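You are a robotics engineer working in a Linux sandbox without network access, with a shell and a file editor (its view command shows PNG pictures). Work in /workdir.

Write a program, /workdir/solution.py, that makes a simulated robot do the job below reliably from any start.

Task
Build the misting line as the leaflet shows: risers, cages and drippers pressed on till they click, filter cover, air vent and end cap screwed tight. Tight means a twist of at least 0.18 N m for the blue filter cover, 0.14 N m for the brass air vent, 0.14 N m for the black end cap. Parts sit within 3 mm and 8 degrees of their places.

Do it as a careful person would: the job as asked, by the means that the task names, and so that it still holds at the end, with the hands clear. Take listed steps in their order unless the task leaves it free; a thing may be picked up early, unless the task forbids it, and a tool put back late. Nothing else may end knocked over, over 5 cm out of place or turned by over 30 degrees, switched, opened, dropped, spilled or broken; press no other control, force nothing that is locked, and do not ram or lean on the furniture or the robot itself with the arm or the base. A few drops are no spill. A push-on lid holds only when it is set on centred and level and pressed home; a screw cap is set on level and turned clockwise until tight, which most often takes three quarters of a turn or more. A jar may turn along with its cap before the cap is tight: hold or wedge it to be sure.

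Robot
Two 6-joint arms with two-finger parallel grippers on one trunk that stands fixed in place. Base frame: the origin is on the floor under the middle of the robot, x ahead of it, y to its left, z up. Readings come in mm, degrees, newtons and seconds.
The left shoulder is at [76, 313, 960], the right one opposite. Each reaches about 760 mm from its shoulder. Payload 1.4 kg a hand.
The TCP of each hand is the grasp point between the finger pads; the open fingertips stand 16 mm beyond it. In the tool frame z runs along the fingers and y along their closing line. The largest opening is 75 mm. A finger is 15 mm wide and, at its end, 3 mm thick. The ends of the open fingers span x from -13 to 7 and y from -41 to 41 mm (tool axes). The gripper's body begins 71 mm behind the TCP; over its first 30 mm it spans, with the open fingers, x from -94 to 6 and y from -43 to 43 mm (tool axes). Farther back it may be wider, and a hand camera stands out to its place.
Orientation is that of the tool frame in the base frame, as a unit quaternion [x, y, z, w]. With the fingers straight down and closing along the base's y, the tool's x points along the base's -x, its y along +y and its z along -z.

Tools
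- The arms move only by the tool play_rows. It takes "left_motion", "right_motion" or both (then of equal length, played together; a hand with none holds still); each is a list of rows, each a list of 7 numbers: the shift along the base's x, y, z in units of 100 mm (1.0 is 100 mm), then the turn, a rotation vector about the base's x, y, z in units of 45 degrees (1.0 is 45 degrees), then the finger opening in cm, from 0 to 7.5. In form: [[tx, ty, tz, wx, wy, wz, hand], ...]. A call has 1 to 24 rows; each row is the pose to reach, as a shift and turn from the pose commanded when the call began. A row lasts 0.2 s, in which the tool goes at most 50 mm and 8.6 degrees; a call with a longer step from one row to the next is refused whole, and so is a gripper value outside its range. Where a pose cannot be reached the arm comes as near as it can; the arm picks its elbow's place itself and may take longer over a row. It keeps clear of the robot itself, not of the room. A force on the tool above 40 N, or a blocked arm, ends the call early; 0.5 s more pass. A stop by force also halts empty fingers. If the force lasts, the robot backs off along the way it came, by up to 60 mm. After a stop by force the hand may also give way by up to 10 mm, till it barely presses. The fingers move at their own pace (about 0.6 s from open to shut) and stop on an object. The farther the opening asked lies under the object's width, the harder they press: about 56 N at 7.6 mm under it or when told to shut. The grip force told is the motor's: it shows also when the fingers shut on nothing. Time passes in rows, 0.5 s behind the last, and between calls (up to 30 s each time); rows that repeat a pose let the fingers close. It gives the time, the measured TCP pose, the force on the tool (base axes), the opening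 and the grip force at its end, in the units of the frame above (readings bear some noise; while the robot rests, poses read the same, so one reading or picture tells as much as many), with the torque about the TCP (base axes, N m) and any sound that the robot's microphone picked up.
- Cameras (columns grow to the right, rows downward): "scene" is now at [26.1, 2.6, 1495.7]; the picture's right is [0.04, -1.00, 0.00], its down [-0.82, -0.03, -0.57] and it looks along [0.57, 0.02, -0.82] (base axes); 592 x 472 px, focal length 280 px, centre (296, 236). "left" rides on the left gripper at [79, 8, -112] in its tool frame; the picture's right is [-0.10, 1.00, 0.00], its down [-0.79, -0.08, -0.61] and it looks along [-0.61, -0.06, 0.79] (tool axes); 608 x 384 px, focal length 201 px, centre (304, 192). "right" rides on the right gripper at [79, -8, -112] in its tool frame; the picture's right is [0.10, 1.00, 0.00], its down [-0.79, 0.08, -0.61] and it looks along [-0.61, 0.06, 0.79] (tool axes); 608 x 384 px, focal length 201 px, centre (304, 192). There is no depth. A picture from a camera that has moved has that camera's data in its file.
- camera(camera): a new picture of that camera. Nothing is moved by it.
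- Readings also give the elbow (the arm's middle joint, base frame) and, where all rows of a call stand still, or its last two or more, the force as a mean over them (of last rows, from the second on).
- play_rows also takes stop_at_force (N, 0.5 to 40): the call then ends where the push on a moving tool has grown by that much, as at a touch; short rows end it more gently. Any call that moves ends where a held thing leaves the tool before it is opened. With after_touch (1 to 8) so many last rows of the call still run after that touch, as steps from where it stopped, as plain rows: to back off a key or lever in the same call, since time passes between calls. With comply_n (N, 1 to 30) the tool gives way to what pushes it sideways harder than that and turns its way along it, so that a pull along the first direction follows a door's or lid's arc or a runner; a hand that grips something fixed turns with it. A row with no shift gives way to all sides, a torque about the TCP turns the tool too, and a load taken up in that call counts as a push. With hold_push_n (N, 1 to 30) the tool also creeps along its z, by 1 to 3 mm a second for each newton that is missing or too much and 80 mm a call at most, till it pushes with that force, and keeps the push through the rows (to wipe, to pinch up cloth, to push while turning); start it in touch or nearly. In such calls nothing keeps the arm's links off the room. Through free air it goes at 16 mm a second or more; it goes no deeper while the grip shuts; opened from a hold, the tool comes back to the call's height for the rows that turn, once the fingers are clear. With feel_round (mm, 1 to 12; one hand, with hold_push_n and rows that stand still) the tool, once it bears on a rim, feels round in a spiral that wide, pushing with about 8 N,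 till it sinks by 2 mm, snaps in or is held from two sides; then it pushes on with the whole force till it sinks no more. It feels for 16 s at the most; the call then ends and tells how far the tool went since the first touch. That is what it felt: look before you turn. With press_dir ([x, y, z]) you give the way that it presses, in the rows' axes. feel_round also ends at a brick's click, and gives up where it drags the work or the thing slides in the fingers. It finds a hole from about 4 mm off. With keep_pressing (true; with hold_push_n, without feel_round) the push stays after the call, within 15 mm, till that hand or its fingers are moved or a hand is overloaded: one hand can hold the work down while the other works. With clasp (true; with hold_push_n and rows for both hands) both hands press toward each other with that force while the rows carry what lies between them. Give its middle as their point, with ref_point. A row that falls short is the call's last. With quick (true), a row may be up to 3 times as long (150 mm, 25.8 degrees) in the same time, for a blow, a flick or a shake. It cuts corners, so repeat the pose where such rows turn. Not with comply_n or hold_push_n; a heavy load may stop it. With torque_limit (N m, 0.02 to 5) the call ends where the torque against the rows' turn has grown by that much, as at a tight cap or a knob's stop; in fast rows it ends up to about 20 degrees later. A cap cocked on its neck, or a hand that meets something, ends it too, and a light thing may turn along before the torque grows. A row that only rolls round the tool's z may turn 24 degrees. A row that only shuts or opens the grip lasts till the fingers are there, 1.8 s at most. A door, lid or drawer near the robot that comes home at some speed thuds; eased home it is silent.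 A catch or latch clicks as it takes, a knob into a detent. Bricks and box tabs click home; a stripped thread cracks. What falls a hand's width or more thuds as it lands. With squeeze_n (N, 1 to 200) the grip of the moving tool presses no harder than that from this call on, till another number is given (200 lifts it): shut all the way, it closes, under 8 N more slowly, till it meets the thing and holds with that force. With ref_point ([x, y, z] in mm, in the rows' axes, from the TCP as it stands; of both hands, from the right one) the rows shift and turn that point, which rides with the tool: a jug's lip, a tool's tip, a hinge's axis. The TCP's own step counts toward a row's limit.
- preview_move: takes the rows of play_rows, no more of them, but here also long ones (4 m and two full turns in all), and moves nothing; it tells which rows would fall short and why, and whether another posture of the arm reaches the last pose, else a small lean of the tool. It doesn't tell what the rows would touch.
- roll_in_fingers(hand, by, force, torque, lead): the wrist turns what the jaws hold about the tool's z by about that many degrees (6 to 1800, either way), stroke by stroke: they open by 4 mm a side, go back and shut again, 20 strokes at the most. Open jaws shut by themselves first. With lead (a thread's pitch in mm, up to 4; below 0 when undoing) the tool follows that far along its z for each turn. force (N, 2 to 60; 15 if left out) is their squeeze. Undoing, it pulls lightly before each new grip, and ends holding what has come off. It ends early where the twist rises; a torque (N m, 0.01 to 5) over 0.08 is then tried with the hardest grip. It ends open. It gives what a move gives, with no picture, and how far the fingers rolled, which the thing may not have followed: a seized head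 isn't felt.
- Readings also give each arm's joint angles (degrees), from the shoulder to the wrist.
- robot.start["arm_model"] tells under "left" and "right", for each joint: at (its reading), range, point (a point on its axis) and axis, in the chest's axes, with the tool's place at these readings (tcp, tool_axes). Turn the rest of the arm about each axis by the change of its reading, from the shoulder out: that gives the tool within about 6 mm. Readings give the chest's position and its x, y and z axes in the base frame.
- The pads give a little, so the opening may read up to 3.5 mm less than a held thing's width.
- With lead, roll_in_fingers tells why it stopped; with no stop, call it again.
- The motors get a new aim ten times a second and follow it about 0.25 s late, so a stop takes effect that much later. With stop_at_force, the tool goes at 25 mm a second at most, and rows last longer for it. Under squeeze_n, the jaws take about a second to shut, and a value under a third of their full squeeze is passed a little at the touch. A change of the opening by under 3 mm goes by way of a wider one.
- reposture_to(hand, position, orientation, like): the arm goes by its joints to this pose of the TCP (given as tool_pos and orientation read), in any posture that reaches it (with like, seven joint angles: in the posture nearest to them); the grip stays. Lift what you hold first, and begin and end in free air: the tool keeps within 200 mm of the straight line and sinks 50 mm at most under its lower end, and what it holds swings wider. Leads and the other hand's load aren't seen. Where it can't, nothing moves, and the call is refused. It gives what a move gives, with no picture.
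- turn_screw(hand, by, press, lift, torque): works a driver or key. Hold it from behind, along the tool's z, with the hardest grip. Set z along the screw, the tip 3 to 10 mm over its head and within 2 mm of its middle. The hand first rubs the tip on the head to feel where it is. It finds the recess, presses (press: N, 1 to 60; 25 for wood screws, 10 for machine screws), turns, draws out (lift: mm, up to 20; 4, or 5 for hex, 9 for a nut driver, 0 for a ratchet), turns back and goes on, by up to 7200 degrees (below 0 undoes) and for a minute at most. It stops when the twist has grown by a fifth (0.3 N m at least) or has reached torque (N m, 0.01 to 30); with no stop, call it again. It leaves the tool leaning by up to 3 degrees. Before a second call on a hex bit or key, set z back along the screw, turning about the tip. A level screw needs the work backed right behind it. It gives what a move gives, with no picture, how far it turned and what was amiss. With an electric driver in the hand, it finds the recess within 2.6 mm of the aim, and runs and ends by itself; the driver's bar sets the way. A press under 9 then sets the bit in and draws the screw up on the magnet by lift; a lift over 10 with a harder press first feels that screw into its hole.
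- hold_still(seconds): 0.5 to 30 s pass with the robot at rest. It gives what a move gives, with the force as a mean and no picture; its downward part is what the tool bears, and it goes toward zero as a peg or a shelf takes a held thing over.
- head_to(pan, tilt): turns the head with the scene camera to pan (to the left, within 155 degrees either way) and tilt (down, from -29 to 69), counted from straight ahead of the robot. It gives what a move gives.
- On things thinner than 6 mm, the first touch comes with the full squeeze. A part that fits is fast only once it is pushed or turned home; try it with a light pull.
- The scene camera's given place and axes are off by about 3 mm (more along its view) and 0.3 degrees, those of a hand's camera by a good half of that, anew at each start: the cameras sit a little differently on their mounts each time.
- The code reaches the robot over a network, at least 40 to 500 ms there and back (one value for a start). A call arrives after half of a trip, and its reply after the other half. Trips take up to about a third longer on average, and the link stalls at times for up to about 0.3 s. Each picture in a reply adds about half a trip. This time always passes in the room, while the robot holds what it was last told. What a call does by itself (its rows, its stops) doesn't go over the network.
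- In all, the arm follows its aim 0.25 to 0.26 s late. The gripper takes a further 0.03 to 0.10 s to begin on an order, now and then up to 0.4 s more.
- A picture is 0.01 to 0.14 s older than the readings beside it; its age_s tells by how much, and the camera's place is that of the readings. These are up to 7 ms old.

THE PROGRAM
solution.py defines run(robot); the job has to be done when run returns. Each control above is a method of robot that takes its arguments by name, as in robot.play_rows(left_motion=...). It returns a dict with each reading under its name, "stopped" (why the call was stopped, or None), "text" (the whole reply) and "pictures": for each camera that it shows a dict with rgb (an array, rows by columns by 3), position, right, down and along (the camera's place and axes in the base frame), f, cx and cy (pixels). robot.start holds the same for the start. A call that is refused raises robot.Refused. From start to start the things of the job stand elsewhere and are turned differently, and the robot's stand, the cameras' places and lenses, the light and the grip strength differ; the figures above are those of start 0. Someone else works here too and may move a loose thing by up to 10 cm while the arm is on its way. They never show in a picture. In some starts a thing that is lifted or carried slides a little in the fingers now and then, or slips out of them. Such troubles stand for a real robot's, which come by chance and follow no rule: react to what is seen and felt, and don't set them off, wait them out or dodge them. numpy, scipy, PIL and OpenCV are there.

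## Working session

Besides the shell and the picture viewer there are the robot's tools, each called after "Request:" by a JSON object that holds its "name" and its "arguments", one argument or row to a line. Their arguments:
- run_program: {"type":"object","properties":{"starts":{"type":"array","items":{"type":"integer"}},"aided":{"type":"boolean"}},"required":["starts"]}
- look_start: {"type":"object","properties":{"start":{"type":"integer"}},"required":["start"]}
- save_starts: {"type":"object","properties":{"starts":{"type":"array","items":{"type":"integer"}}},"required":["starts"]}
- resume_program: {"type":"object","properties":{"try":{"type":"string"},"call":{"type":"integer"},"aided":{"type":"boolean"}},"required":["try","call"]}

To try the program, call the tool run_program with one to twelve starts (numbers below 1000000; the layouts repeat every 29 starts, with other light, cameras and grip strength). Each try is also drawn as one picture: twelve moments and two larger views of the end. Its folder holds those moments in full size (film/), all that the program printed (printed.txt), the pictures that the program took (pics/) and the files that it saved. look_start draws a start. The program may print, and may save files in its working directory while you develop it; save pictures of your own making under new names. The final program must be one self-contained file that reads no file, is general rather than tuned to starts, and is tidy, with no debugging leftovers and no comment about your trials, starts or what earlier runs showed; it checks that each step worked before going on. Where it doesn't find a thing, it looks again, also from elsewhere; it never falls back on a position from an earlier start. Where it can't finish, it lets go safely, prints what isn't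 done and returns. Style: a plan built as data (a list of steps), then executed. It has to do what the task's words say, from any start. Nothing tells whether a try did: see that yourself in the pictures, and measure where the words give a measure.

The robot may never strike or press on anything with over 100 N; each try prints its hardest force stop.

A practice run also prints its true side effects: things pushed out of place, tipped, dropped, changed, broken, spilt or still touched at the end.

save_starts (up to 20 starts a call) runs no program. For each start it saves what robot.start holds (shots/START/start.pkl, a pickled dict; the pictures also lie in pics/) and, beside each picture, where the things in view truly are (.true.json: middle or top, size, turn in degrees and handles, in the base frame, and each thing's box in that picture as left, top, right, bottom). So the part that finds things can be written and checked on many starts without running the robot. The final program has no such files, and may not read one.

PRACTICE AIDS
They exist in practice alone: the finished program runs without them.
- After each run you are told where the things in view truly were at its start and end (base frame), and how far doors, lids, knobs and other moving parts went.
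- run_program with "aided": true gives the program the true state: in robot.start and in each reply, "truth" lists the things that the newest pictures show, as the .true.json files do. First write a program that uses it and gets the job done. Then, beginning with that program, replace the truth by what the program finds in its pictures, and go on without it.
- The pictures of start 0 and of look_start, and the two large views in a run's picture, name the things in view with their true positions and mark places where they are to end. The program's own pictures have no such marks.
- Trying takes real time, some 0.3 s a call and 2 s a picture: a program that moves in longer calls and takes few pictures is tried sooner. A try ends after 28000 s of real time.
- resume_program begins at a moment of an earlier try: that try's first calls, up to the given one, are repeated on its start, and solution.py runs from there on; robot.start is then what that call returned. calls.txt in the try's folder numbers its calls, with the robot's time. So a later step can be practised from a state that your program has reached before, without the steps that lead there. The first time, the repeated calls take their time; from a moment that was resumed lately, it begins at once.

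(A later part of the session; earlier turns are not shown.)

```bash
cd /workdir/dev/src; cat 5_arm.py 6_rig.py
```

```text
# ---------------------------------------------------------------- the arms

JOINTS = [0, 1, 3, 4, 5, 6]     # the third of the seven readings belongs to no joint
FRICTION = np.radians([0.13, 0.45, 0.15, 0.2, 0.2, 0.15])       # how far each joint trails its aim
STIFFNESS = np.array([80, 80, 80, 10, 10, 10])      # N m per radian


class Chain:
    """The nominal kinematics of one arm."""

    def __init__(self, start, side):
        model = start["arm_model"][side]
        chest = pose(start["chest position"], np.transpose(start["chest axes"]))
        self.zero, self.limits = np.radians(model["at"])[JOINTS], np.radians(model["range"])[JOINTS]
        self.points = carry(chest, model["point"])[JOINTS]
        self.axes = unit(np.array(model["axis"])[JOINTS] @ chest[:3, :3].T)
        u, _, v = np.linalg.svd(chest[:3, :3] @ np.transpose(model["tool_axes"]))
        self.tool = pose(carry(chest, model["tcp"]), u @ v)
        self.span = np.linalg.norm(np.diff(self.points[1:4], axis=0), axis=1).sum()

    def forward(self, q):
        """The tool's pose, and a point on each joint's axis with its direction."""
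        R, t, points, axes = np.eye(3), np.zeros(3), [], []
        for point, axis, angle in zip(self.points, self.axes, q - self.zero):
            points.append(R @ point + t)
            axes.append(R @ axis)
            R = R @ rot(axis * angle)
            t = points[-1] - R @ point
        return pose(t, R) @ self.tool, np.array(points), np.array(axes)

    def solve(self, T, q=None):
        """Joint angles for a pose, or None."""
        if q is None:
            q = np.array([self.heading(T[:3, 3]) * self.axes[0, 2], 0.7, 1.4, 0.5, 1.57, 0])
        if np.linalg.norm(carry(T @ inverse(self.tool), self.points[3]) - self.points[1]) > self.span + 110:
            return None
        weight = np.array([1, 1, 1, 200, 200, 200])
        for _ in range(16):
            now, points, axes = self.forward(q)
            error = gap(now, T) * weight
            if np.abs(error).max() < 0.03:
                return q
            J = np.c_[np.cross(axes, now[:3, 3] - points), axes].T * weight[:, None]
            step = np.linalg.solve(J.T @ J + 4 * np.eye(6), J.T @ error)
            q = np.clip(q + step * min(1, 0.5 / np.abs(step).max()), *self.limits.T)
        return None

    def heading(self, point):
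        return np.arctan2(*(point - self.points[0])[1::-1])

    def weights(self, q):
        """The torque of gravity on each joint, roughly, in N m."""
        tool, points, axes = self.forward(q)
        masses = [(2, points[1:3].mean(0), 1.3), (3, points[2:4].mean(0), 1.0), (4, points[4], 0.4),
                  (5, points[5], 0.35), (6, carry(tool, [-35, 0, -95]), 0.75)]
        levers = np.cross(axes, UP)
        return sum(0.00981 * kg * (np.arange(6) < n) * (levers * (at - points)).sum(1) for n, at, kg in masses)


class Arm:
    """Where one hand truly is: its readings, and the joints' offset, play and sag and the stand's shift."""

    parent, known = None, True
    PLAY = 0.12 * DEG

    def __init__(self, world, start, side):
        self.world, self.side, self.chain = world, side, Chain(start, side)
        self.slot, self.errors = world.enrol(self, 21), np.zeros(21)
        self.errors[15] = 0.4 * DEG
        world.cov[self.slot, self.slot] = np.diag(np.r_[
            np.radians([0.4, 0.6, 0.7, 2.5, 1.2, 2.5]), [self.PLAY] * 6, np.radians([0, 0.06, 0.1, 0.3, 0.3, 0.3]),
            7, 7, 5] ** 2)
        self.fingers, self.camera, self.load = Body(world, "fingers"), Body(world, "camera"), None
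        self.fingers.put(self, np.eye(4), np.zeros((6, 6)))
        self.q, self.width, self.bias, self.pictures = np.radians(start[side + "_joint angles"])[JOINTS], None, 0, 0
        self.update(start)
        R = self.reading[:3, :3].T @ picture_pose(start["pictures"][side])[:3, :3]
        self.mount = pose((79, 7.7 if side == "left" else -7.7, -112.4), R)
        self.camera.put(self, self.mount, spread(1.2, 2.2, 0.2, 0.2))
        self.opening, self.lead, self.gripped = self.width, np.zeros(6), None
        world.arms.append(self)

    def update(self, reply):
        """Takes in the readings of a reply; joints that have moved have a new play."""
        side, cov = self.side, self.world.cov
        self.told = pose(reply[side + "_tool_pos"], Rotation.from_quat(reply[side + "_orientation"]).as_matrix())
        self.reading = pose(self.bias + np.zeros(3)) @ self.told
        self.force, self.torque = np.array(reply[side + "_force"]), np.array(reply[side + "_torque"])
        before, self.q = self.q, np.radians(reply[side + "_joint angles"])[JOINTS]
        travel = np.abs(self.q - before)
        kept, play = np.exp(-travel / (1.5 * DEG)), self.slot.start + np.arange(6, 12)
        self.errors[6:12] *= kept
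        cov[play] *= kept[:, None]
        cov[:, play] *= kept
        cov[play, play] += (1 - kept ** 2) * self.PLAY ** 2
        cov[play - 6, play - 6] += travel * (0.08 * DEG) ** 2
        if self.width is None or abs(reply[side + "_width"] - self.width) > 0.15:
            self.width = reply[side + "_width"]
            self.fingers.pieces, self.rest = hand_shape(self.width)
        self.refresh()

    def pictured(self, picture):
        """A picture's own pose is the newest reading; it also shows the bias of the others."""
        self.reading = picture_pose(picture) @ inverse(self.mount)
        self.pictures += 1
        self.bias = self.bias + (self.reading[:3, 3] - self.told[:3, 3] - self.bias) / min(self.pictures, 10)
        self.refresh()

    def bend(self, q):
        return self.errors[:6] + self.errors[6:12] + self.errors[12:18] * self.chain.weights(q)

    def refresh(self):
        bent, self.joints, self.axes = self.chain.forward(self.q + self.bend(self.q))
        self.joints += self.errors[18:]
        self.pose = pose(self.errors[18:]) @ bent @ inverse(self.chain.forward(self.q)[0]) @ self.reading

    def nudge(self, step):
        self.errors += step
        self.refresh()

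    def jacobian(self):
        J, twists = np.zeros((6, len(self.world.cov))), np.c_[np.cross(self.joints, self.axes), self.axes].T
        J[:, self.slot] = np.c_[twists, twists, twists * self.chain.weights(self.q), np.eye(6, 3)]
        return J

    def solids(self):
        return [(self.rest, self.pose), ([rod(VAGUE, *self.joints[i:i + 2], 55) for i in (1, 2)], np.eye(4))]

    def pose_at(self, q):
        return pose(self.errors[18:]) @ self.chain.forward(q + self.bend(q))[0]

    def angles(self, T, near=None, margin=1.0):
        """The joint readings at which the hand truly has the pose T, or None if that is too near a limit."""
        q = self.chain.solve(pose(-self.errors[18:]) @ T, None if near is None else near + self.bend(near))
        if q is not None:
            q = q - self.bend(q - self.bend(q))
            low, high = self.chain.limits.T + margin * np.radians([[3, 3, 18, 3, 8, 3], [-3, -3, -3, -3, -8, -3]])
            if (q > low).all() and (q < high).all():
                return q
        return None

    def here(self):
        q = self.angles(self.pose, self.q, margin=-1)
        return self.q if q is None else q

    def aims(self, path, gain):
        """The present aim of the joints, and those along a path, which lead it by what friction takes."""
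        q, lead = self.here(), self.lead
        aims = [q + lead]
        for goal in path:
            lead = np.clip(lead + gain * (goal - q), -FRICTION, FRICTION)
            aims.append(goal + lead)
            q = goal
        return aims

    def along(self, q, poses, margin=0.1):
        """Joint readings from q on through a list of poses, or None."""
        path = [q]
        for T in poses:
            path.append(self.angles(T, path[-1], margin))
            if path[-1] is None:
                return None
        return path[1:]

    def straight(self, q, target, speed=30, margin=0.3):
        start = self.pose_at(q)
        step = gap(start, target)
        rows = max(np.linalg.norm(step[:3]) / speed, np.linalg.norm(step[3:]) / (6.5 * DEG))
        return self.along(q, [moved(start, share * step) for share in eased(rows)], margin)

    def sweep(self, q, goal, arch=0):
        """Joint readings along an even turn of all joints from q to goal, on a way that arches up by so much."""
        def at(share):
            return self.nodded(q + (goal - q) * share, arch * np.sin(np.pi * share))

        poses = [self.chain.forward(at(share))[0] for share in np.linspace(0, 1, 7)]
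        steps = np.array([gap(a, b) for a, b in zip(poses, poses[1:])])
        rows = 6 * max(np.linalg.norm(steps[:, :3], axis=1).max() / 36,
                       np.linalg.norm(steps[:, 3:], axis=1).max() / (6.5 * DEG))
        return [at(share) for share in eased(rows)]

    def nodded(self, q, rise):
        """Joint readings with the hand that much higher, by the shoulder alone: no other joint can stick."""
        tool, points, axes = self.chain.forward(q)
        return q + np.eye(6)[1] * rise / np.cross(axes[1], tool[:3, 3] - points[1])[2]

    def strain(self, q, force):
        """How far the joints' aims must lead q for the hand to push down with that force at the pinch."""
        tool, points, axes = self.chain.forward(q)
        return np.cross(axes, carry(tool, PINCH) - points) @ -UP * force / 1000 / STIFFNESS

    def hold(self, part, local, canted=False):
        """The fingers have centred the part between them. It can still slide, and turn about the pinch."""
        def play(slide, side, roll, pitch):
            at_pinch = adjoint(pose(UP * GRIPS[part.kind][0]))
            return at_pinch @ np.diag([slide, side, slide, roll * DEG, pitch * DEG, 0]) ** 2 @ at_pinch.T

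        if canted:
            part.put(self, local, play(1.5, 1.5, 5, 5), play(3, 3, 12, 12))
        else:
            up = unit(local[:3, 2] * [1, 0, 1])
            part.put(self, pose(local[:3, 3] * [1, 0, 1], np.c_[np.cross([0, 1, 0], up), [0, 1, 0], up]),
                     play(0.6, 0.25, 1.0, 1.5), play(2.5, 0.2, 1.0, 6))
        self.load, self.gripped, part.fitted = part, part.local, False

    def points(self, width=None):
        """Points on the hand and on what it holds, in the tool's frame."""
        points = [hand_points(round(self.width if width is None else width), self.mount[1, 3])]
        if self.load:
            points.append(self.load.corners(self.load.local))
        return np.vstack(points)


def eased(rows):
    """Shares of a way, at most 1 / rows apart, that start and end gently."""
    steps = np.array([0.5] + [1] * max(int(rows), 1) + [0.6, 0.25])
    return steps.cumsum() / steps.sum()


# ---------------------------------------------------------------- moving and looking

HEAD_POSES = ((0, 52), (8, 56), (-8, 48))
# For each hand, the places that it looks at, in the manifold's frame.
LOOKOUTS = (((80, -90), (-70, -90), (170, -170), (-90, 40), (130, 40)),
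            ((320, -90), (480, -20), (230, -170), (480, -170), (330, 50)))


class Trouble(Exception):
    """Something went wrong that another attempt may mend."""


class Rig:
    """The robot's controls, kept in step with the model."""

    def __init__(self, robot):
        self.robot, self.world = robot, World()
        self.arms = [Arm(self.world, robot.start, side) for side in ("left", "right")]
        self.head, self.heard, self.surveyed = Body(self.world, "camera"), "", False

    def call(self, name, **arguments):
        try:
            reply = getattr(self.robot, name)(**arguments)
        except self.robot.Refused as refusal:
            raise Trouble(f"{name} was refused: {refusal}")
        if name != "camera":
            for arm in self.arms:
                arm.update(reply)
        self.heard += str(reply.get("heard", ""))
        return reply

    def turn_head(self, pan, tilt):
        self.call("head_to", pan=pan, tilt=tilt)
        self.head.local = None

    def look(self, arm=None):
        """Takes a picture with a hand's camera, or the head's, and corrects the model by it."""
        name = arm.side if arm else "scene"
        picture = self.call("camera", camera=name)["pictures"][name]
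        if arm:
            arm.pictured(picture)
        elif not self.head.known:
            self.head.put(None, picture_pose(picture), spread(2.5, 3.5, 0.35, 0.35))
        view = View(picture, arm.camera if arm else self.head)
        self.world.observe(view)
        return view

    def send(self, arm, steps, opening=None, **options):
        """Plays rows given as shift and turn from the commanded pose."""
        arm.opening = float(np.clip(arm.opening if opening is None else opening, 0, 75))
        rows = [[*map(float, np.r_[step[:3] / 100, step[3:] / (45 * DEG)]), arm.opening / 10] for step in steps]
        return self.call("play_rows", **{arm.side + "_motion": rows}, **options)

    def follow(self, arm, path, opening=None, lead=2.5, bearing=0, **options):
        """Moves through a list of joint readings; a stop on the way is a Trouble unless an option asks for one."""
        if path is None:
            raise Trouble("out of reach")
        for first in range(0, len(path), 24):
            aims = arm.aims(path[first:first + 24], lead)
            if bearing:
                aims[1:] = [q + arm.strain(q, bearing) for q in aims[1:]]
            poses = [arm.chain.forward(q)[0] for q in aims]
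            reply = self.send(arm, [gap(poses[0], T) for T in poses[1:]], opening, **options)
            arm.lead = aims[-1] - arm.here() if bearing else np.clip(aims[-1] - arm.here(), -FRICTION, FRICTION)
            if reply["stopped"]:
                arm.lead = np.zeros(6)
                if not options:
                    raise Trouble(f"the {arm.side} arm was stopped: {reply['stopped']}")
                break
        return reply

    def push(self, arm, q, force):
        """Aims at joint readings, and so far beyond them that the hand bears straight down there with the force."""
        start, strain = arm.here() + arm.lead, arm.strain(q, force)
        aim = q + strain + np.clip(strain, -FRICTION, FRICTION) * (STIFFNESS > 10)
        poses = [arm.chain.forward(start + (aim - start) * share)[0] for share in (0, *eased(4))]
        reply = self.send(arm, [gap(poses[0], T) for T in poses[1:]])
        arm.lead = aim - arm.here()
        if reply["stopped"]:
            raise Trouble(f"the {arm.side} arm was stopped: {reply['stopped']}")

    def nod(self, arm, rise):
        q = arm.here()
        self.follow(arm, [arm.nodded(q, rise * share) for share in eased(2)])

    def relax(self, arm):
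        """Takes the strain off the arm: the pose that it has becomes its aim."""
        self.call("reposture_to", hand=arm.side, position=arm.told[:3, 3].tolist(),
                  orientation=Rotation.from_matrix(arm.told[:3, :3]).as_quat().tolist(),
                  like=np.insert(arm.q / DEG, 2, 0).tolist())
        arm.lead = np.zeros(6)

    def move(self, arm, target, speed=30, opening=None, **options):
        return self.follow(arm, arm.straight(arm.here(), target, speed, margin=0.1), opening, **options)

    def settle(self, arm, target, level, height, tries=5):
        """Corrects the soft arm until it rests at the target, asking less with each try. Tells whether it does."""
        for count in range(tries + 1):
            error = gap(arm.pose, target() if callable(target) else target)
            off = max(np.hypot(*error[:2]) / level, abs(error[2]) / height, np.linalg.norm(error[3:]) / (1.2 * DEG))
            if off < 1 + max(count - 1, 0) * 0.3:
                return True
            if count < tries:
                self.move(arm, moved(arm.pose, error * [0.65, 0.65, 0.5, 0.4, 0.4, 0.4]), 10, lead=0)
        return False

    def grip(self, arm, opening, squeeze=None):
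        options = {"squeeze_n": squeeze} if squeeze else {}
        return self.send(arm, [np.zeros(6)] * 3, opening, **options)

    def travel(self, arm, target, opening=None):
        """Goes up, over and down to a pose in free air, above everything that stands loose."""
        world, q, goal = self.world, arm.here(), arm.angles(target, margin=0.3)
        points = arm.points(max(arm.width, opening or 0))
        tops = [body.corners()[:, 2].max() for body in world.bodies
                if body.known and body.kind != "leaflet" and not body.fitted and body is not arm.load]
        floor = max(tops, default=TABLE + 200) + 20
        if goal is None:
            raise Trouble("out of reach")
        for arch, extra in itertools.product((0, 70, 140), (0, 25, 50, 80, 120)):
            up, down = (self.lifted(arm, at, points, floor + extra) for at in (q, goal))
            over = arm.sweep(up[-1], down[-1], arch)
            if all(world.room(carry(arm.pose_at(at), points), [arm.load]).min() > 11 for at in over[1:-2]):
                if len(up) > 1:
                    self.follow(arm, up[1:])
                return self.follow(arm, arm.sweep(arm.here(), down[-1], arch) + down[::-1], opening)
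        raise Trouble("no free way")

    @staticmethod
    def lifted(arm, q, points, floor):
        """The way straight up from q until the points are above the floor, leaning forward where reach runs out."""
        T = arm.pose_at(q)
        rise = floor - carry(T, points)[:, 2].min()
        if rise > 3:
            for lean in (0, 5, 10, 20):
                top = moved(raised(T, rise), np.r_[0, 0, 0, -T[:3, 1] * lean * DEG])
                path = arm.straight(q, top)
                if path:
                    return [q] + path
        return [q]

    def park(self, arm):
        sign = 1 if arm.side == "left" else -1
        target = pose((320, 420 * sign, 1010), tool_axes(0, 25 * DEG))
        if np.linalg.norm(gap(arm.pose, target)[:3]) > 40:
            self.travel(arm, target)

    def clear_for(self, arm):
        for other in self.arms:
            if other is not arm:
                self.park(other)

    def viewpoint(self, arm, point, distance, swing):
        """A pose from which the hand's camera looks down at the point, past the fingers."""
        for tilt in (20, 30, 40, 50, 60):
            R = tool_axes(arm.chain.heading(point) + swing, tilt * DEG)
            sight = unit(R @ arm.mount[:3, :3] @ [0, -0.5, 1])
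            T = pose(point - sight * distance - R @ arm.mount[:3, 3], R)
            T = raised(T, max(0, TABLE + 125 - carry(T, arm.points())[:, 2].min()))
            for up, back in itertools.product((0, 40), (0, 40)):
                at = pose(-back * unit(sight * [1, 1, 0])) @ raised(T, up)
                if arm.angles(at) is not None and self.world.room(carry(at, arm.points()), [arm.load]).min() > 28:
                    return at
        return None

    def look_at(self, arm, point, distance, swing=0.0):
        target = self.viewpoint(arm, point, distance, swing)
        if target is None:
            return None
        self.clear_for(arm)
        self.travel(arm, target)
        return self.recognise(self.look(arm))

    def recognise(self, view):
        """Looks for all bodies that are missing or in doubt; those that are seen not to be there are given up."""
        world = self.world
        loose = [body for body in world.bodies if not (body.fitted or body.held or body is world.line and body.known)
                 and (body.kind not in PACKED or any(part.parent is body for part in world.bodies))]
        for body in loose:
            if body.known and body.misses > body.sure and not (body.parent and body.parent.misses):
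                body.not_at = [] if body.sure else body.not_at[-3:] + [body.pose[:2, 3]]
                body.lose()
            elif view.camera.parent and (body.score or 0) > 0.5:
                body.sure = True
        for body in loose:
            if body.fallen or body.tumbled and body.known:
                continue
            if body.home:
                if body.local is None and body.home[0].known and not world.find_at_home(view, body):
                    world.find(view, body)
            elif not body.known or body.missed() or not (body.sure or body.parent):
                world.find(view, body)
        return view

    def survey(self):
        """Finds the kit with the head's camera, then measures it, and the arms, with the hands' cameras."""
        world = self.world
        for arm in self.arms:
            self.park(arm)
        for pan, tilt in HEAD_POSES:
            self.turn_head(pan, tilt)
            self.recognise(self.look())
            if world.line.known:
                break
        else:
            raise Trouble("the manifold isn't in sight")
        for arm, spots in zip(self.arms, LOOKOUTS):
            for distance, spot in zip((300, 260, 230), spots):
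                self.look_at(arm, carry(world.line.pose, [*spot, 0]), distance)
        self.surveyed = True
```

```bash
cd /workdir/dev/src; cat 7_handling.py
```

```text
# ---------------------------------------------------------------- picking and placing

# A hold is the pose of a part in the tool's frame; start and end are the hand's headings at the ends of a carry.
Way = namedtuple("Way", "cost part arm hold start end")
SWINGS = np.radians([0, 6, -6, 12, -12, 25, -25, 40, -40, 55, -55, 70, -70, 90, -90])
TILTS = np.radians([35, 40, 30, 45, 25, 50, 55, 20, 58, 61, 63, 65, 67])
ANY_TILTS = np.radians([side * tilt for tilt in (90, 75, 105, 60, 120, 50, 135, 150, 35) for side in (1, -1)])
CANTS = np.radians([0, -30, 30])
CROSSWISE = np.radians([90, -90, 135, -135, 45, -45])       # ways to lay a part down for a new grip
AWKWARD = 2.8   # the cost from which a carry in two stages is considered
GAPE = 13       # how much wider than a part the fingers open to take it
PARTING = 8     # and to let it go


def holding(kind, tilt, cant=0.0):
    """The hold on an upright part of fingers that lean like that; canted fingers take it lower."""
    R = tool_axes(0, tilt, cant)
    return inverse(pose(UP * (GRIPS[kind][0] - 5 * abs(cant)) - R @ PINCH, R))


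def bringing(hold, foot, heading):
    """The tool's pose that sets a part, held like that, upright with its foot there."""
    R = tool_axes(heading, 0)
    R = aiming(R @ hold[:3, 2], UP) @ R
    return pose(foot - R @ hold[:3, 3], R)


def fit_to_insert(hold):
    """Whether a hold is square, and from the part's top."""
    return abs(hold[1, 2]) < 0.1 and hold[0, 2] < 0 and hold[2, 2] < -0.3


def laid(part, spot, yaw, lean):
    """The pose of a part that leans like that and touches the table, with its middle over a spot."""
    T = pose(R=rot(UP * yaw) @ rot([0, lean, 0])) @ pose(-UP * height_of(part.kind) / 2)
    return pose(spot - UP * part.corners(T)[:, 2].min()) @ T


def remembered(stance):
    """The same function of a hand, a part and a hold, worked out only once for each."""
    known = {}

    def lookup(arm, part, hold):
        key = (arm, part, hold.tobytes())
        if key not in known:
            known[key] = stance(arm, part, hold)
        return known[key]
    return lookup


def headroom(part):
    """How far a part rises above its pinch."""
    return part.corners(part.footing())[:, 2].max() - carry(part.footing(), UP * GRIPS[part.kind][0])[2]


class Handler(Rig):
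    """Picks parts up and brings them to places."""

    def ease(self, arm, T, width, ignore, rise, bend=0):
        """How awkward it is to come straight down to a pose: 0 at best, None if it can't be done."""
        q = arm.angles(T)
        top = None if q is None else arm.angles(raised(T, rise), q)
        if top is None or q[2] < bend:
            return None
        points, share = hand_points(round(width), arm.mount[1, 3]), 1.5
        need = np.minimum(0.2 + 0.12 * np.linalg.norm(points - PINCH - points * [0, 1, 0], axis=1), 11)
        for height in (0, 12, 30, 55, 85):
            share = min(share, (self.world.room(carry(raised(T, height), points), ignore) / need).min())
            if share < 0.5:
                return None
        return 1.5 - share + (max(0.0, 62 - min(q[2], top[2]) / DEG) / 24) ** 2

    @staticmethod
    def headings(arm, hold, place):
        """The headings to try for a part at a place, the cheapest first, each with its cost."""
        ahead = arm.chain.heading(place[:3, 3])
        if place[2, 2] == 1:
            return [(0.25 * abs(swing), ahead + swing + np.arctan(hold[1, 2] / hold[0, 2])) for swing in SWINGS]
        poses = [(place @ bringing(hold, 0, heading), heading) for heading in np.radians(range(0, 360, 7))]
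        return sorted((2 * abs(T[2, 1]) + 0.25 * np.arccos(np.cos(heading_of(T) - ahead)), heading)
                      for T, heading in poses if T[2, 2] < -0.35 and abs(T[2, 1]) < 0.45)

    def stance(self, arm, part, hold, place, gape=GAPE, rise=40):
        """The cost and the heading of the best way to hold the part at a place, or None."""
        best = None
        for cost, heading in self.headings(arm, hold, place):
            if best and cost > best[0]:
                break
            awkward = self.ease(arm, place @ bringing(hold, 0, heading), GRIPS[part.kind][1] + gape, [part], rise)
            if awkward is not None and (not best or cost + awkward < best[0]):
                best = (cost + awkward, heading)
        return best

    def at(self, place=None):
        """Gives the stances of a hand, a part and a hold at a place, or where the part is."""
        return remembered(lambda arm, part, hold: self.stance(arm, part, hold, part.footing() if place is None else place))

    def way(self, parts, beginning, ending, cant=0.0, tilts=TILTS):
        """The best Way to carry one of the parts; beginning and ending give the stances at its two ends."""
        best = None
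        for tilt, arm in itertools.product(tilts, self.arms):
            cost, hold = 0.6 * abs(abs(tilt) - tilts[0]), holding(parts[0].kind, tilt, cant)
            if best and cost > best.cost:
                continue
            starts = [(beginning(arm, part, hold), part) for part in parts]
            start, part = min([pair for pair in starts if pair[0]], key=lambda pair: pair[0], default=(None, None))
            end = start and ending(arm, part, hold)
            if end and (not best or cost + start[0] + end[0] < best.cost):
                best = Way(cost + start[0] + end[0], part, arm, hold, start[1], end[1])
        return best

    def stock(self, kind):
        return [part for part in self.world.of_kind(kind) if part.known and not part.fitted]

    def around(self, spot):
        """Pictures of a spot from one side after another."""
        arms = sorted(self.arms, key=lambda arm: np.linalg.norm(arm.chain.points[0] - spot))
        swings = np.radians([-40, 0, 40, -70, 70, -20, 20] + self.world.rng.uniform(-10, 10, 7))
        return filter(None, (self.look_at(arm, spot, 190, swing) for arm in arms for swing in swings))

    def views(self, spots):
        """Pictures of some spots, then of the whole table: with the head's camera, and with the hands'."""
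        for spot in spots:
            yield from itertools.islice(self.around(spot), 1)
        for pan, tilt in HEAD_POSES:
            for arm in self.arms:
                self.park(arm)
            self.turn_head(pan, tilt)
            yield self.recognise(self.look())
        for arm, lookouts in zip(self.arms, LOOKOUTS):
            for x, y in lookouts:
                yield from filter(None, [self.look_at(arm, carry(self.world.line.pose, [x, y, 0]), 230)])

    def search(self, kind):
        """Looks around until there is a part of a kind to take, and until any that has fallen is found."""
        parts, examined = self.world.of_kind(kind), []
        for view in self.views([np.r_[part.lost_at[:2], TABLE] for part in parts if part.fallen]):
            for part in parts:
                for spot in traces(view, part)[:2] + [part.lost_at] if part.fallen else ():
                    if part.fallen and all(np.linalg.norm(spot - other) > 25 for other in examined):
                        examined.append(spot)
                        self.examine(part, spot)
            if self.stock(kind) and not any(part.fallen for part in parts):
                return
        for part in parts:      # what wasn't found as fallen may stand, and the other way round
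            part.fallen = not (part.known or part.fallen)
        if not self.stock(kind):
            raise Trouble(f"no {kind} is in sight")

    def examine(self, part, spot):
        """Looks at a spot from several sides, to see whether a fallen part is there, and how it lies."""
        views, clear, lost_at = [], 0, part.lost_at
        for view in self.around(spot):
            views.append(view)
            to = spot - view.pose[:3, 3]
            clear += cast(view.solids, view.pose[:3, 3], unit([to]))[0][0] > np.linalg.norm(to) - 20
            if clear == 3:
                break
        place = locate(views, part, spot) if len(views) > 1 else None
        note('examine', spot=spot, views=len(views), found=place is not None, fit=np.array(part.dbg[1:]) if len(views) > 1 else None, foot=place if place is None else place[:3, 3], axis=place if place is None else place[:3, 2])  # DEV
        if place is not None:
            part.tumble(place)
            scores = [part.score or 0 for _ in itertools.islice(self.around(part.corners().mean(0)), 3)]
            note('verify', scores=np.array(scores), foot=part.pose[:3, 3] if part.known else None, axis=part.pose[:3, 2] if part.known else None)  # DEV
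            if part.known and max(scores, default=0) > 0.5:
                return part.stand()
            part.local, part.fallen, part.lost_at = None, True, lost_at

    def free_places(self, part, lying=False):
        """Places on the table with room around them, those in easiest reach of both hands first.

        Each is a pair of poses: where the part is let go, and where it comes to rest.
        """
        spots = np.array([(x, y, TABLE) for x in range(370, 560, 15) for y in range(-300, 301, 15)], float)
        room = np.min([self.world.room(spots + [x, y, 8], [part], floor=False)
                       for x, y in ((0, 0), (-25, 0), (0, 22), (0, -22))], axis=0)
        spots = spots[room > 27]
        while len(spots):
            spot = spots[np.argmin(np.linalg.norm(spots[:, :2] - [430, 0], axis=1))]
            spots = spots[np.linalg.norm(spots - spot, axis=1) > 55]
            yield (pose(spot),) * 2
            for yaw in CROSSWISE if lying else ():
                level, tipped = (laid(part, spot, yaw, lean * DEG) for lean in (90, 120))
                if self.world.room(part.corners(level), [part], floor=False).min() > 12:
                    yield from ((level, level), (tipped, level))

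    def stopovers(self, part, here, ending, cant):
        """Carries by way of the table: the cost of each, its first Way, and the place where that ends."""
        tilts = ANY_TILTS if part.tumbled else TILTS
        if self.way([part], here, lambda *_: (0, 0), cant, tilts):
            for place, rest in itertools.islice(self.free_places(part, part.tumbled), 70):
                first = self.way([part], here, self.at(place), cant, tilts)
                second = first and self.way([part], self.at(rest), ending)
                if second:
                    yield first.cost + second.cost + 0.5 + abs(cant) + (place is not rest), first, place

    def route(self, parts, ending):
        """The best Way for one of the parts. Where one carry is too awkward, it ends at a place on the table."""
        here, ending = self.at(), remembered(ending)
        direct = self.way(parts, here, ending)
        best = (direct.cost if direct else np.inf, direct, None)
        for cant, part in itertools.product(CANTS, parts):
            if best[0] > AWKWARD + 2 * (part.tumbled and best[2] is not None):
                options = itertools.islice(self.stopovers(part, here, ending, cant), 5 if part.tumbled else 1)
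                best = min([best, *options], key=lambda option: option[0])
        if best[1] is None:
            raise Trouble(f"no way to bring a {parts[0].kind} to its place")
        return best[1:]

    def approach(self, way):
        """Brings the open fingers down around a part."""
        part, arm, width = way.part, way.arm, GRIPS[way.part.kind][1]
        above = headroom(part) + 22

        def target(height=0.0):
            return raised(part.footing() @ bringing(way.hold, 0, way.start), height)

        self.clear_for(arm)
        self.travel(arm, target(above + 6), width + GAPE)
        planned = part.pose[:3, 3]
        self.recognise(self.look(arm))
        note('hover', part=part, moved=part.pose[:3, 3] - planned if part.known else None)  # DEV
        if not part.known or part.misses or np.linalg.norm(part.pose[:3, 3] - planned) > 8:
            raise Trouble(f"the {part.kind} isn't where it was")
        self.settle(arm, target(above), 1.5, 5)
        self.move(arm, target(7), 12)
        self.settle(arm, target(1), 1.0, 1.5)
        self.look(arm)
        note('around', part=part, off=gap(arm.pose, target())[:3])  # DEV
        if part.missed():
            part.sure = False
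            raise Trouble(f"the {part.kind} isn't between the fingers")
        if not self.settle(arm, target(), 0.8, 0.9, 11):
            raise Trouble(f"the hand doesn't come to rest at the {part.kind}")
        note('rest', off=gap(arm.pose, target())[:3], elbow=arm.q[2] / DEG)  # DEV

    def pick(self, way):
        part, arm = way.part, way.arm
        self.approach(way)
        local, opening, canted = inverse(arm.pose) @ part.pose, arm.opening, abs(way.hold[1, 2]) > 0.1
        self.grip(arm, 0, 200)
        note('grip', width=arm.width)  # DEV
        if abs(arm.width + 1.4 - GRIPS[part.kind][1]) > (2.4 if fit_to_insert(way.hold) else 8):
            self.grip(arm, opening)
            part.loosen(part.slack)
            raise Trouble(f"the grip on the {part.kind} is wrong")
        if part.parent and part.parent.kind in PACKED:
            part.parent.loosen(spread(1.5, 0, 0, 1))
        arm.hold(part, local, canted)
        self.move(arm, raised(arm.pose, 24), 8)
        self.inspect(arm)

    def inspect(self, arm):
        """Makes sure that the hand still holds its part, and measures how."""
        part = arm.load
        before = part.local  # DEV
        if arm.width < GRIPS[part.kind][1] / 2:
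            raise Trouble(f"the {part.kind} has slipped out")
        self.look(arm)
        if part.missed():
            note('unseen', part=part)  # DEV
            part.put(arm, arm.gripped, part.slack / 9, 4 * part.slack)
            self.look(arm)
            part.slack = part.slack / 4
        note('held', part=part, width=arm.width, shift=gap(before, part.local) * [1, 1, 1, 57, 57, 57])  # DEV

    def open_on(self, arm, part):
        self.relax(arm)
        self.grip(arm, max(GRIPS[part.kind][1], arm.width) + PARTING)
        arm.load = None

    def rise(self, arm, part):
        """Lifts the open fingers off a part, and looks at it."""
        self.move(arm, raised(arm.pose, headroom(part) + 25), 10)
        self.look(arm)

    def set_down(self, arm, place, heading):
        def target(height):
            return raised(place @ bringing(part.local, 0, heading), height)

        part = arm.load
        self.travel(arm, target(22))
        self.inspect(arm)
        self.move(arm, target(3), 8)
        self.settle(arm, target(2), 3, 2)
        self.push(arm, arm.nodded(arm.here(), TABLE - part.corners()[:, 2].min()), 1.5)
        self.open_on(arm, part)
        part.tumble(pose([*part.pose[:2, 3], place[2, 3]], place[:3, :3]))
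        part.stand()
        self.rise(arm, part)
        if part.tumbled or part.missed():
            part.lose(fallen=True)
```

```bash
cd /workdir/dev/src; cat 8_job.py
```

```text
# ---------------------------------------------------------------- fitting

# One part to fit. Its socket is on the manifold, x from the filter, or on the part of an earlier step.
# The part's foot enters the socket at the height mouth and ends at the height seat.
Step = namedtuple("Step", "name kind host x mouth seat fastening twist", defaults=[0.0])
LAY, CLICK, SCREW = "lay", "click", "screw"
THREAD, PITCH = 6, 2        # how far a cap comes down while it is screwed on, in all and in a turn
TWIST_MARGIN = 0.3          # what the joints' friction may add to a torque reading
ATTEMPTS = 9
STROKE = np.radians(np.arange(-60, 61, 5))
SEARCH = np.mgrid[-4:4.1:0.2, -4:4.1:0.2].reshape(2, -1).T


class Fitter(Handler):
    """Carries out the steps."""

    def __init__(self, robot):
        super().__init__(robot)
        self.parts = {kind: self.world.of_kind(kind)[0] for kind in ("manifold", *PACKED)}

    def socket(self, step, height):
        return carry(self.parts[step.host].pose, [step.x, 0, height])

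    def placing(self, step, part):
        """The part's pose from its seat."""
        return pose((-step.x, 0, -step.seat)) @ inverse(self.parts[step.host].pose) @ part.pose

    def overhang(self, step):
        """How far the parts fitted before stand out of the socket."""
        mouth = self.socket(step, step.mouth)
        return max([0] + [part.pose[2, 3] + height_of(part.kind) - mouth[2] for part in self.world.bodies
                          if part.fitted and np.linalg.norm(part.pose[:2, 3] - mouth[:2]) < 10])

    def ending(self, step):
        def stance(arm, part, hold):
            rise = step.mouth - step.seat + self.overhang(step) + 26
            best = self.stance(arm, part, hold, pose(self.socket(step, step.seat)), PARTING, rise)
            if best and step.fastening == SCREW:
                low, high = self.stroke(arm, part, hold, step, best[1])
                return (best[0] + 2 / (high - low), best[1]) if high - low > 24 * DEG else None
            return best
        return stance

    def fetch(self, step):
        """Gets a part for the step into a hand, by way of the table where no hand reaches both places."""
        for arm in self.arms:
            if arm.load:
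                stance = fit_to_insert(arm.load.local) and self.ending(step)(arm, arm.load, arm.load.local)
                if stance:
                    return arm, stance[1]
                self.put_back(arm)
        for _ in range(3):
            if not self.stock(step.kind) or any(part.fallen for part in self.world.of_kind(step.kind)):
                self.search(step.kind)
            way, place = self.route(self.stock(step.kind), self.ending(step))
            note('way', arm=way.arm.side, cost=way.cost, angles=np.degrees([np.arccos(-way.hold[2, 2]), *way[4:]]), place=place if place is None else np.r_[place[:3, 3], place[:3, 2]], sign=-way.hold[0, 2])  # DEV
            self.pick(way)
            if place is None:
                return way.arm, way.end
            self.set_down(way.arm, place, way.end)
        raise Trouble(f"the {step.kind} can't be brought to its place")

    def put_back(self, arm):
        """Puts the held part into its holder, or on a free spot of the table."""
        part = arm.load
        note('put back', part=part)  # DEV
        if part.home:
            holder, (x, _, seat) = part.home[0], part.home[1][:3, 3]
            step = Step("", part.kind, holder.kind, x, height_of(holder.kind), seat, LAY)
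            stance = self.ending(step)(arm, part, part.local)
            if stance:
                self.insert(arm, step, stance[1])
                self.push_home(arm, step)
                self.open_on(arm, part)
                part.put(*part.home, IN_HOLE)
                return self.rise(arm, part)
        for place, _ in itertools.chain(self.free_places(part), self.free_places(part, lying=True)):
            stance = self.stance(arm, part, part.local, place)
            if stance:
                return self.set_down(arm, place, stance[1])
        raise Trouble(f"there is no place to put the {part.kind} down")

    def insert(self, arm, step, heading):
        """Brings the held part over its socket and into the mouth."""
        def target(height):
            return bringing(arm.load.local, self.socket(step, step.mouth) + UP * height, heading)

        clear, self.heard = self.overhang(step), ""
        self.travel(arm, target(clear + 24))
        self.inspect(arm)
        if clear:
            self.move(arm, target(clear + 9), 10)
            self.settle(arm, target(clear + 5), 1.0, 2.5)
        self.move(arm, target(8), 8)
        self.settle(arm, target(4.5), 1.2, 2.5, 3)
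        chance, drift = np.exp(-0.5 * ((SEARCH @ rot(UP * heading)[:2, :2] / [1.2, 0.7]) ** 2).sum(1)), np.zeros(2)
        for count in range(14):
            if count % 2 == 0:
                self.inspect(arm)
            self.dbg = self.socket(step, step.mouth)  # DEV
            aim = SEARCH[cv2.GaussianBlur(chance.reshape(41, 41), (0, 0), 2.5).argmax()] - drift
            landed = self.tap(arm, self.socket(step, step.mouth) + [*aim, 0], heading, min(step.mouth - step.seat, 6))
            if landed is None:
                return
            chance *= 1 - 0.7 * np.exp(-(np.linalg.norm(SEARCH - aim - landed, axis=1) / 0.7) ** 4)
            drift += (np.clip(landed, -2, 2) - drift) / min(count + 2, 4)
        self.move(arm, target(clear + 24), 10)
        if step.name:
            self.put_back(arm)
        raise Trouble(f"the {step.kind} doesn't go in")

    def tap(self, arm, mouth, heading, depth):
        """Touches the part down lightly. If it stays on the rim, lifts it again and tells where it landed."""
        def place():
            return arm.load.pose[:3, 3] - mouth

        landing = arm.angles(bringing(arm.load.local, mouth, heading), arm.here(), margin=0.1)
        if landing is None:
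            raise Trouble("out of reach")
        self.settle(arm, lambda: arm.pose_at(arm.nodded(landing, np.clip(place()[2], 2.5, 5))), 0.45, 1.5, 4)
        aim = place()  # DEV
        self.nod(arm, -place()[2] - 3.5)
        touched = place()
        if touched[2] > -0.55 * depth:
            self.push(arm, arm.nodded(arm.here(), -max(touched[2], 0)), 1.5)
        pressed = place()
        note('in' if pressed[2] < -0.55 * depth else 'rim', aim=aim, nod=touched, at=pressed, want=(mouth - self.dbg)[:2], force=arm.force, elbow=arm.q[2] / DEG)  # DEV
        if pressed[2] < -0.55 * depth:
            return None
        self.relax(arm)
        self.nod(arm, 4.5 - place()[2])
        return (0.7 * touched + 0.3 * pressed)[:2]

    def push_home(self, arm, step, regrip=True):
        """Presses the part straight down, a little harder each time, until it has clicked or is seen to be down."""
        def down():
            place = self.placing(step, part)[:3, 3] - UP * rest
            return np.hypot(*place[:2]) < 2.8 and place[2] < (4.5 if step.fastening == LAY else 2.8)

        part, rest, clicks = arm.load, THREAD * (step.fastening == SCREW), step.fastening == CLICK
        seated = bringing(part.local, self.socket(step, step.seat + rest), heading_of(arm.pose))
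        self.follow(arm, arm.straight(arm.here(), raised(seated, 2), 5, 0.1), bearing=0.5)
        for force in (2, 4, 7):
            self.push(arm, arm.angles(seated, arm.here(), margin=-1), force)
            if not clicks:
                self.look(arm)
            note('push', n=force, at=self.placing(step, part)[:3, 3] - UP * rest, force=arm.force, heard=self.heard, part=part)  # DEV
            if "snap" in self.heard if clicks else down():
                return
            if force > 2 and (not clicks or self.placing(step, part)[2, 3] > 6):
                break
        if clicks and regrip:
            self.inspect(arm)
            if down() and (part.score or 0) > 0.5:      # it is cocked in its hole, and rights itself when let go
                self.open_on(arm, part)
                self.grip(arm, 0)
                arm.hold(part, inverse(arm.pose) @ pose(self.socket(step, step.seat + 1)))
                note('regrip', width=arm.width)  # DEV
                return self.push_home(arm, step, regrip=False)
        raise Trouble(f"the {step.kind} doesn't go home")

    def stroke(self, arm, cap, hold, step, heading):
        """The headings between which the hand can swing about a cap, with room and with its elbow bent."""
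        free = [self.ease(arm, bringing(hold, self.socket(step, step.seat), heading + swing),
                          GRIPS[cap.kind][1] + PARTING, [cap], 12, 42 * DEG) is not None for swing in STROKE]
        middle = len(STROKE) // 2
        left, right = ((side + [False]).index(False) for side in (free[middle + 1:], free[middle - 1::-1]))
        return heading + STROKE[middle - right], heading + STROKE[middle + left]

    def swing(self, arm, cap, hold, end, speed, **options):
        """Swings the hand about a cap, to a heading; slowly where the elbow has far to go."""
        start, q = heading_of(arm.pose), arm.here()
        for rows in abs(end - start) / speed / DEG * np.array([1, 1.4, 2]):
            headings = start + (end - start) * eased(rows)
            path = arm.along(q, [bringing(hold, cap.pose[:3, 3], heading) for heading in headings])
            if path is None or np.abs(np.diff(path, axis=0))[:, 2].max() < 0.75 * speed * DEG:
                break
        return self.follow(arm, path and path + path[-1:] * 2, **options)

    def screw(self, arm, step, cap):
        """Turns a cap clockwise, stroke by stroke, until it is tight. The fingers begin and end open."""
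        hold, turned = holding(cap.kind, np.arccos(-arm.pose[2, 2])), 0
        low, high = self.stroke(arm, cap, hold, step, heading_of(arm.pose))
        note('stroke', range=np.degrees([low, high]), tilt=np.arccos(-arm.pose[2, 2]) / DEG)  # DEV
        if high - low < 19 * DEG:
            raise Trouble(f"there is no room to turn the {cap.kind}")
        for count in range(int(1700 * DEG / (high - low + 0.1) * 1.3)):
            self.swing(arm, cap, hold, high, 7)
            if count < 2 or count % 4 == 0:
                self.look(arm)
            self.settle(arm, bringing(hold, cap.pose[:3, 3], high), 1.5, 2.5, 3)
            self.grip(arm, 0)
            if abs(arm.width + 1.4 - GRIPS[cap.kind][1]) > 3:
                self.open_on(arm, cap)
                raise Trouble(f"the grip on the {cap.kind} is wrong")
            start, tight = heading_of(arm.pose), False
            while not tight and heading_of(arm.pose) > low + 12 * DEG:
                if not self.swing(arm, cap, hold, low + 3 * DEG, 5, lead=0, bearing=1.5,
                                  torque_limit=0.3 if turned > 800 * DEG else 0.45)["stopped"]:
                    break
                tight = self.tighten(arm, step, cap, low)
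            turn = start - heading_of(arm.pose)
            turned += turn
            note('turn', turned=turned / DEG, part=cap, at=self.placing(step, cap)[:3, 3], off=carry(arm.pose, PINCH) - carry(cap.pose, UP * GRIPS[cap.kind][0]), torque=arm.torque, force=arm.force, w=arm.width)  # DEV
            cap.local = raised(cap.local, -min(PITCH * turn / (2 * np.pi), max(self.placing(step, cap)[2, 3], 0)))
            cap.loosen(spread(0, 0.3, 0))
            self.open_on(arm, cap)
            if tight:
                return
        raise Trouble(f"the {cap.kind} doesn't get tight")

    def tighten(self, arm, step, cap, low):
        """Turns on by small steps. Tells whether the twist has risen well above what is asked."""
        for count in range(10):
            if heading_of(arm.pose) < low or count > 3 and arm.torque[2] < 0.15:
                break
            nudge = gap(arm.pose, swung(arm.pose, cap.pose[:3, 3], -2.5 * DEG))
            self.send(arm, [nudge / 2] + [nudge] * 4)
            note('tighten', heading=heading_of(arm.pose) / DEG, torque=arm.torque, heard=self.heard)  # DEV
            if arm.torque[2] > step.twist + TWIST_MARGIN:
                return True
        return False

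    def begun(self, step):
        """The Way to a cap that an earlier attempt has left on its thread, or None."""
        caps = [cap for cap in self.stock(step.kind) if step.fastening == SCREW and not cap.held
                and np.linalg.norm(self.placing(step, cap)[:3, 3] - UP * THREAD / 2) < THREAD]
        return self.way(caps, self.at(), self.ending(step)) if caps else None

    def fit(self, step):
        host, seat, way = self.parts[step.host], pose((step.x, 0, step.seat)), self.begun(step)
        if way:
            arm, part = way.arm, way.part
            self.approach(way)
        else:
            arm, heading = self.fetch(step)
            part = arm.load
            self.insert(arm, step, heading)
            self.push_home(arm, step)
            self.open_on(arm, part)
            part.put(host, raised(seat, THREAD), spread(0.3, 0.7, 1), spread(0.5, 1.5, 2))
        if step.fastening == SCREW:
            self.screw(arm, step, part)
        part.put(host, seat, spread(0.4, 1, 1.5), spread(2, 5, 5))
        if step.fastening == CLICK:
            self.accept(step, part)
        self.rise(arm, part)
        note('left', part=part, at=self.placing(step, part)[:3, 3], lean=np.degrees(self.placing(step, part)[:2, 2]))  # DEV
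        if not part.fitted:
            self.confirm(arm, step, part)

    def accept(self, step, part):
        part.fitted, self.parts[step.name] = True, part
        seat = part.local if step.fastening == LAY else pose((step.x, 0, step.seat))
        part.put(part.parent, seat, spread(0.3, 0.3, 0.7))

    def confirm(self, arm, step, part):
        """Makes sure by sight that a part which has been let go sits in its place."""
        for again in (True, False):
            place = self.placing(step, part)
            if (part.score or 0) > 0.33 and np.linalg.norm(place[:3, 3]) < 3 and place[2, 2] > np.cos(8 * DEG):
                return self.accept(step, part)
            if again:
                self.rise(arm, part)
        if part.missed():
            part.lose(fallen=True)
        raise Trouble(f"the {step.kind} doesn't sit in its place")

    def recover(self):
        """After a trouble: notes what has been lost and lifts the hands clear."""
        for arm in self.arms:
            if arm.load and arm.width < GRIPS[arm.load.kind][1] / 2:
                note('LOST', part=arm.load, at=arm.load.pose[:3, 3], heard=self.heard)  # DEV
                arm.load.lose(fallen=True)
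                arm.load = None
            if self.world.room(carry(arm.pose, arm.points()), [arm.load]).min() < 20:
                self.relax(arm)
                if not arm.load and arm.opening == 0:
                    self.grip(arm, max(arm.width + PARTING, 20))
                floor = carry(arm.pose, arm.points())[:, 2].min() + 40
                self.follow(arm, self.lifted(arm, arm.here(), arm.points(), floor))
                self.recognise(self.look(arm))

    def carry_out(self, step):
        """Tries a step until it has worked, or too often. Tells whether it is done."""
        for attempt in range(ATTEMPTS):
            try:
                if attempt:
                    self.recover()
                if not self.surveyed:
                    self.survey()
                if step.name not in self.parts:
                    self.fit(step)
                return True
            except Trouble as trouble:
                print(f"{step.name}: {trouble}")
                note('trouble', step=step.name, what=str(trouble), heard=self.heard)  # DEV
        return False

    def leave(self):
        """Puts down what the hands still hold, and takes them clear of everything."""
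        for arm in self.arms:
            for last in (False, False, True):
                try:
                    if arm.load and last:
                        self.open_on(arm, arm.load)
                    self.recover()
                    if arm.load:
                        self.put_back(arm)
                    self.park(arm)
                    break
                except Trouble as trouble:
                    print(f"{arm.side} hand: {trouble}")


COLOURS = {"green": GREEN_PORT, "yellow": YELLOW_PORT, "blue": BLUE_PORT}
PLAN = [
    Step("seal", "seal", "manifold", FILTER, 72, 55.5, LAY),
    Step("screen", "screen", "manifold", FILTER, 72, 55, LAY),
    Step("cover", "cover", "manifold", FILTER, 72, 60, SCREW, 0.18),
    Step("end cap", "end cap", "manifold", END, 64, 52, SCREW, 0.14),
    Step("vent", "vent", "manifold", VENT, 63, 51.5, SCREW, 0.14),
    *[Step(f"dripper {n + 1}", "dripper", "manifold", x, 62, 48.5, CLICK) for n, x in enumerate(RED_PORTS)],
    *[Step(f"{colour} riser", f"{colour} riser", "manifold", x, 62, 48.5, CLICK) for colour, x in COLOURS.items()],
    *[Step(f"{colour} nozzle", "nozzle", f"{colour} riser", 0, 87.8, 78.3, LAY) for colour in COLOURS],
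    *[Step(f"{colour} spinner", "spinner", f"{colour} nozzle", 0, 28.1, 20, LAY) for colour in COLOURS],
    *[Step(f"{colour} cage", "cage", f"{colour} riser", 0, 87.8, 78.3, CLICK) for colour in COLOURS],
]


def run(robot):
    fitter = Fitter(robot)
    left = list(itertools.dropwhile(fitter.carry_out, PLAN))
    fitter.leave()
    print("Not done: " + ", ".join(step.name for step in left) if left else "The misting line is built.")
```

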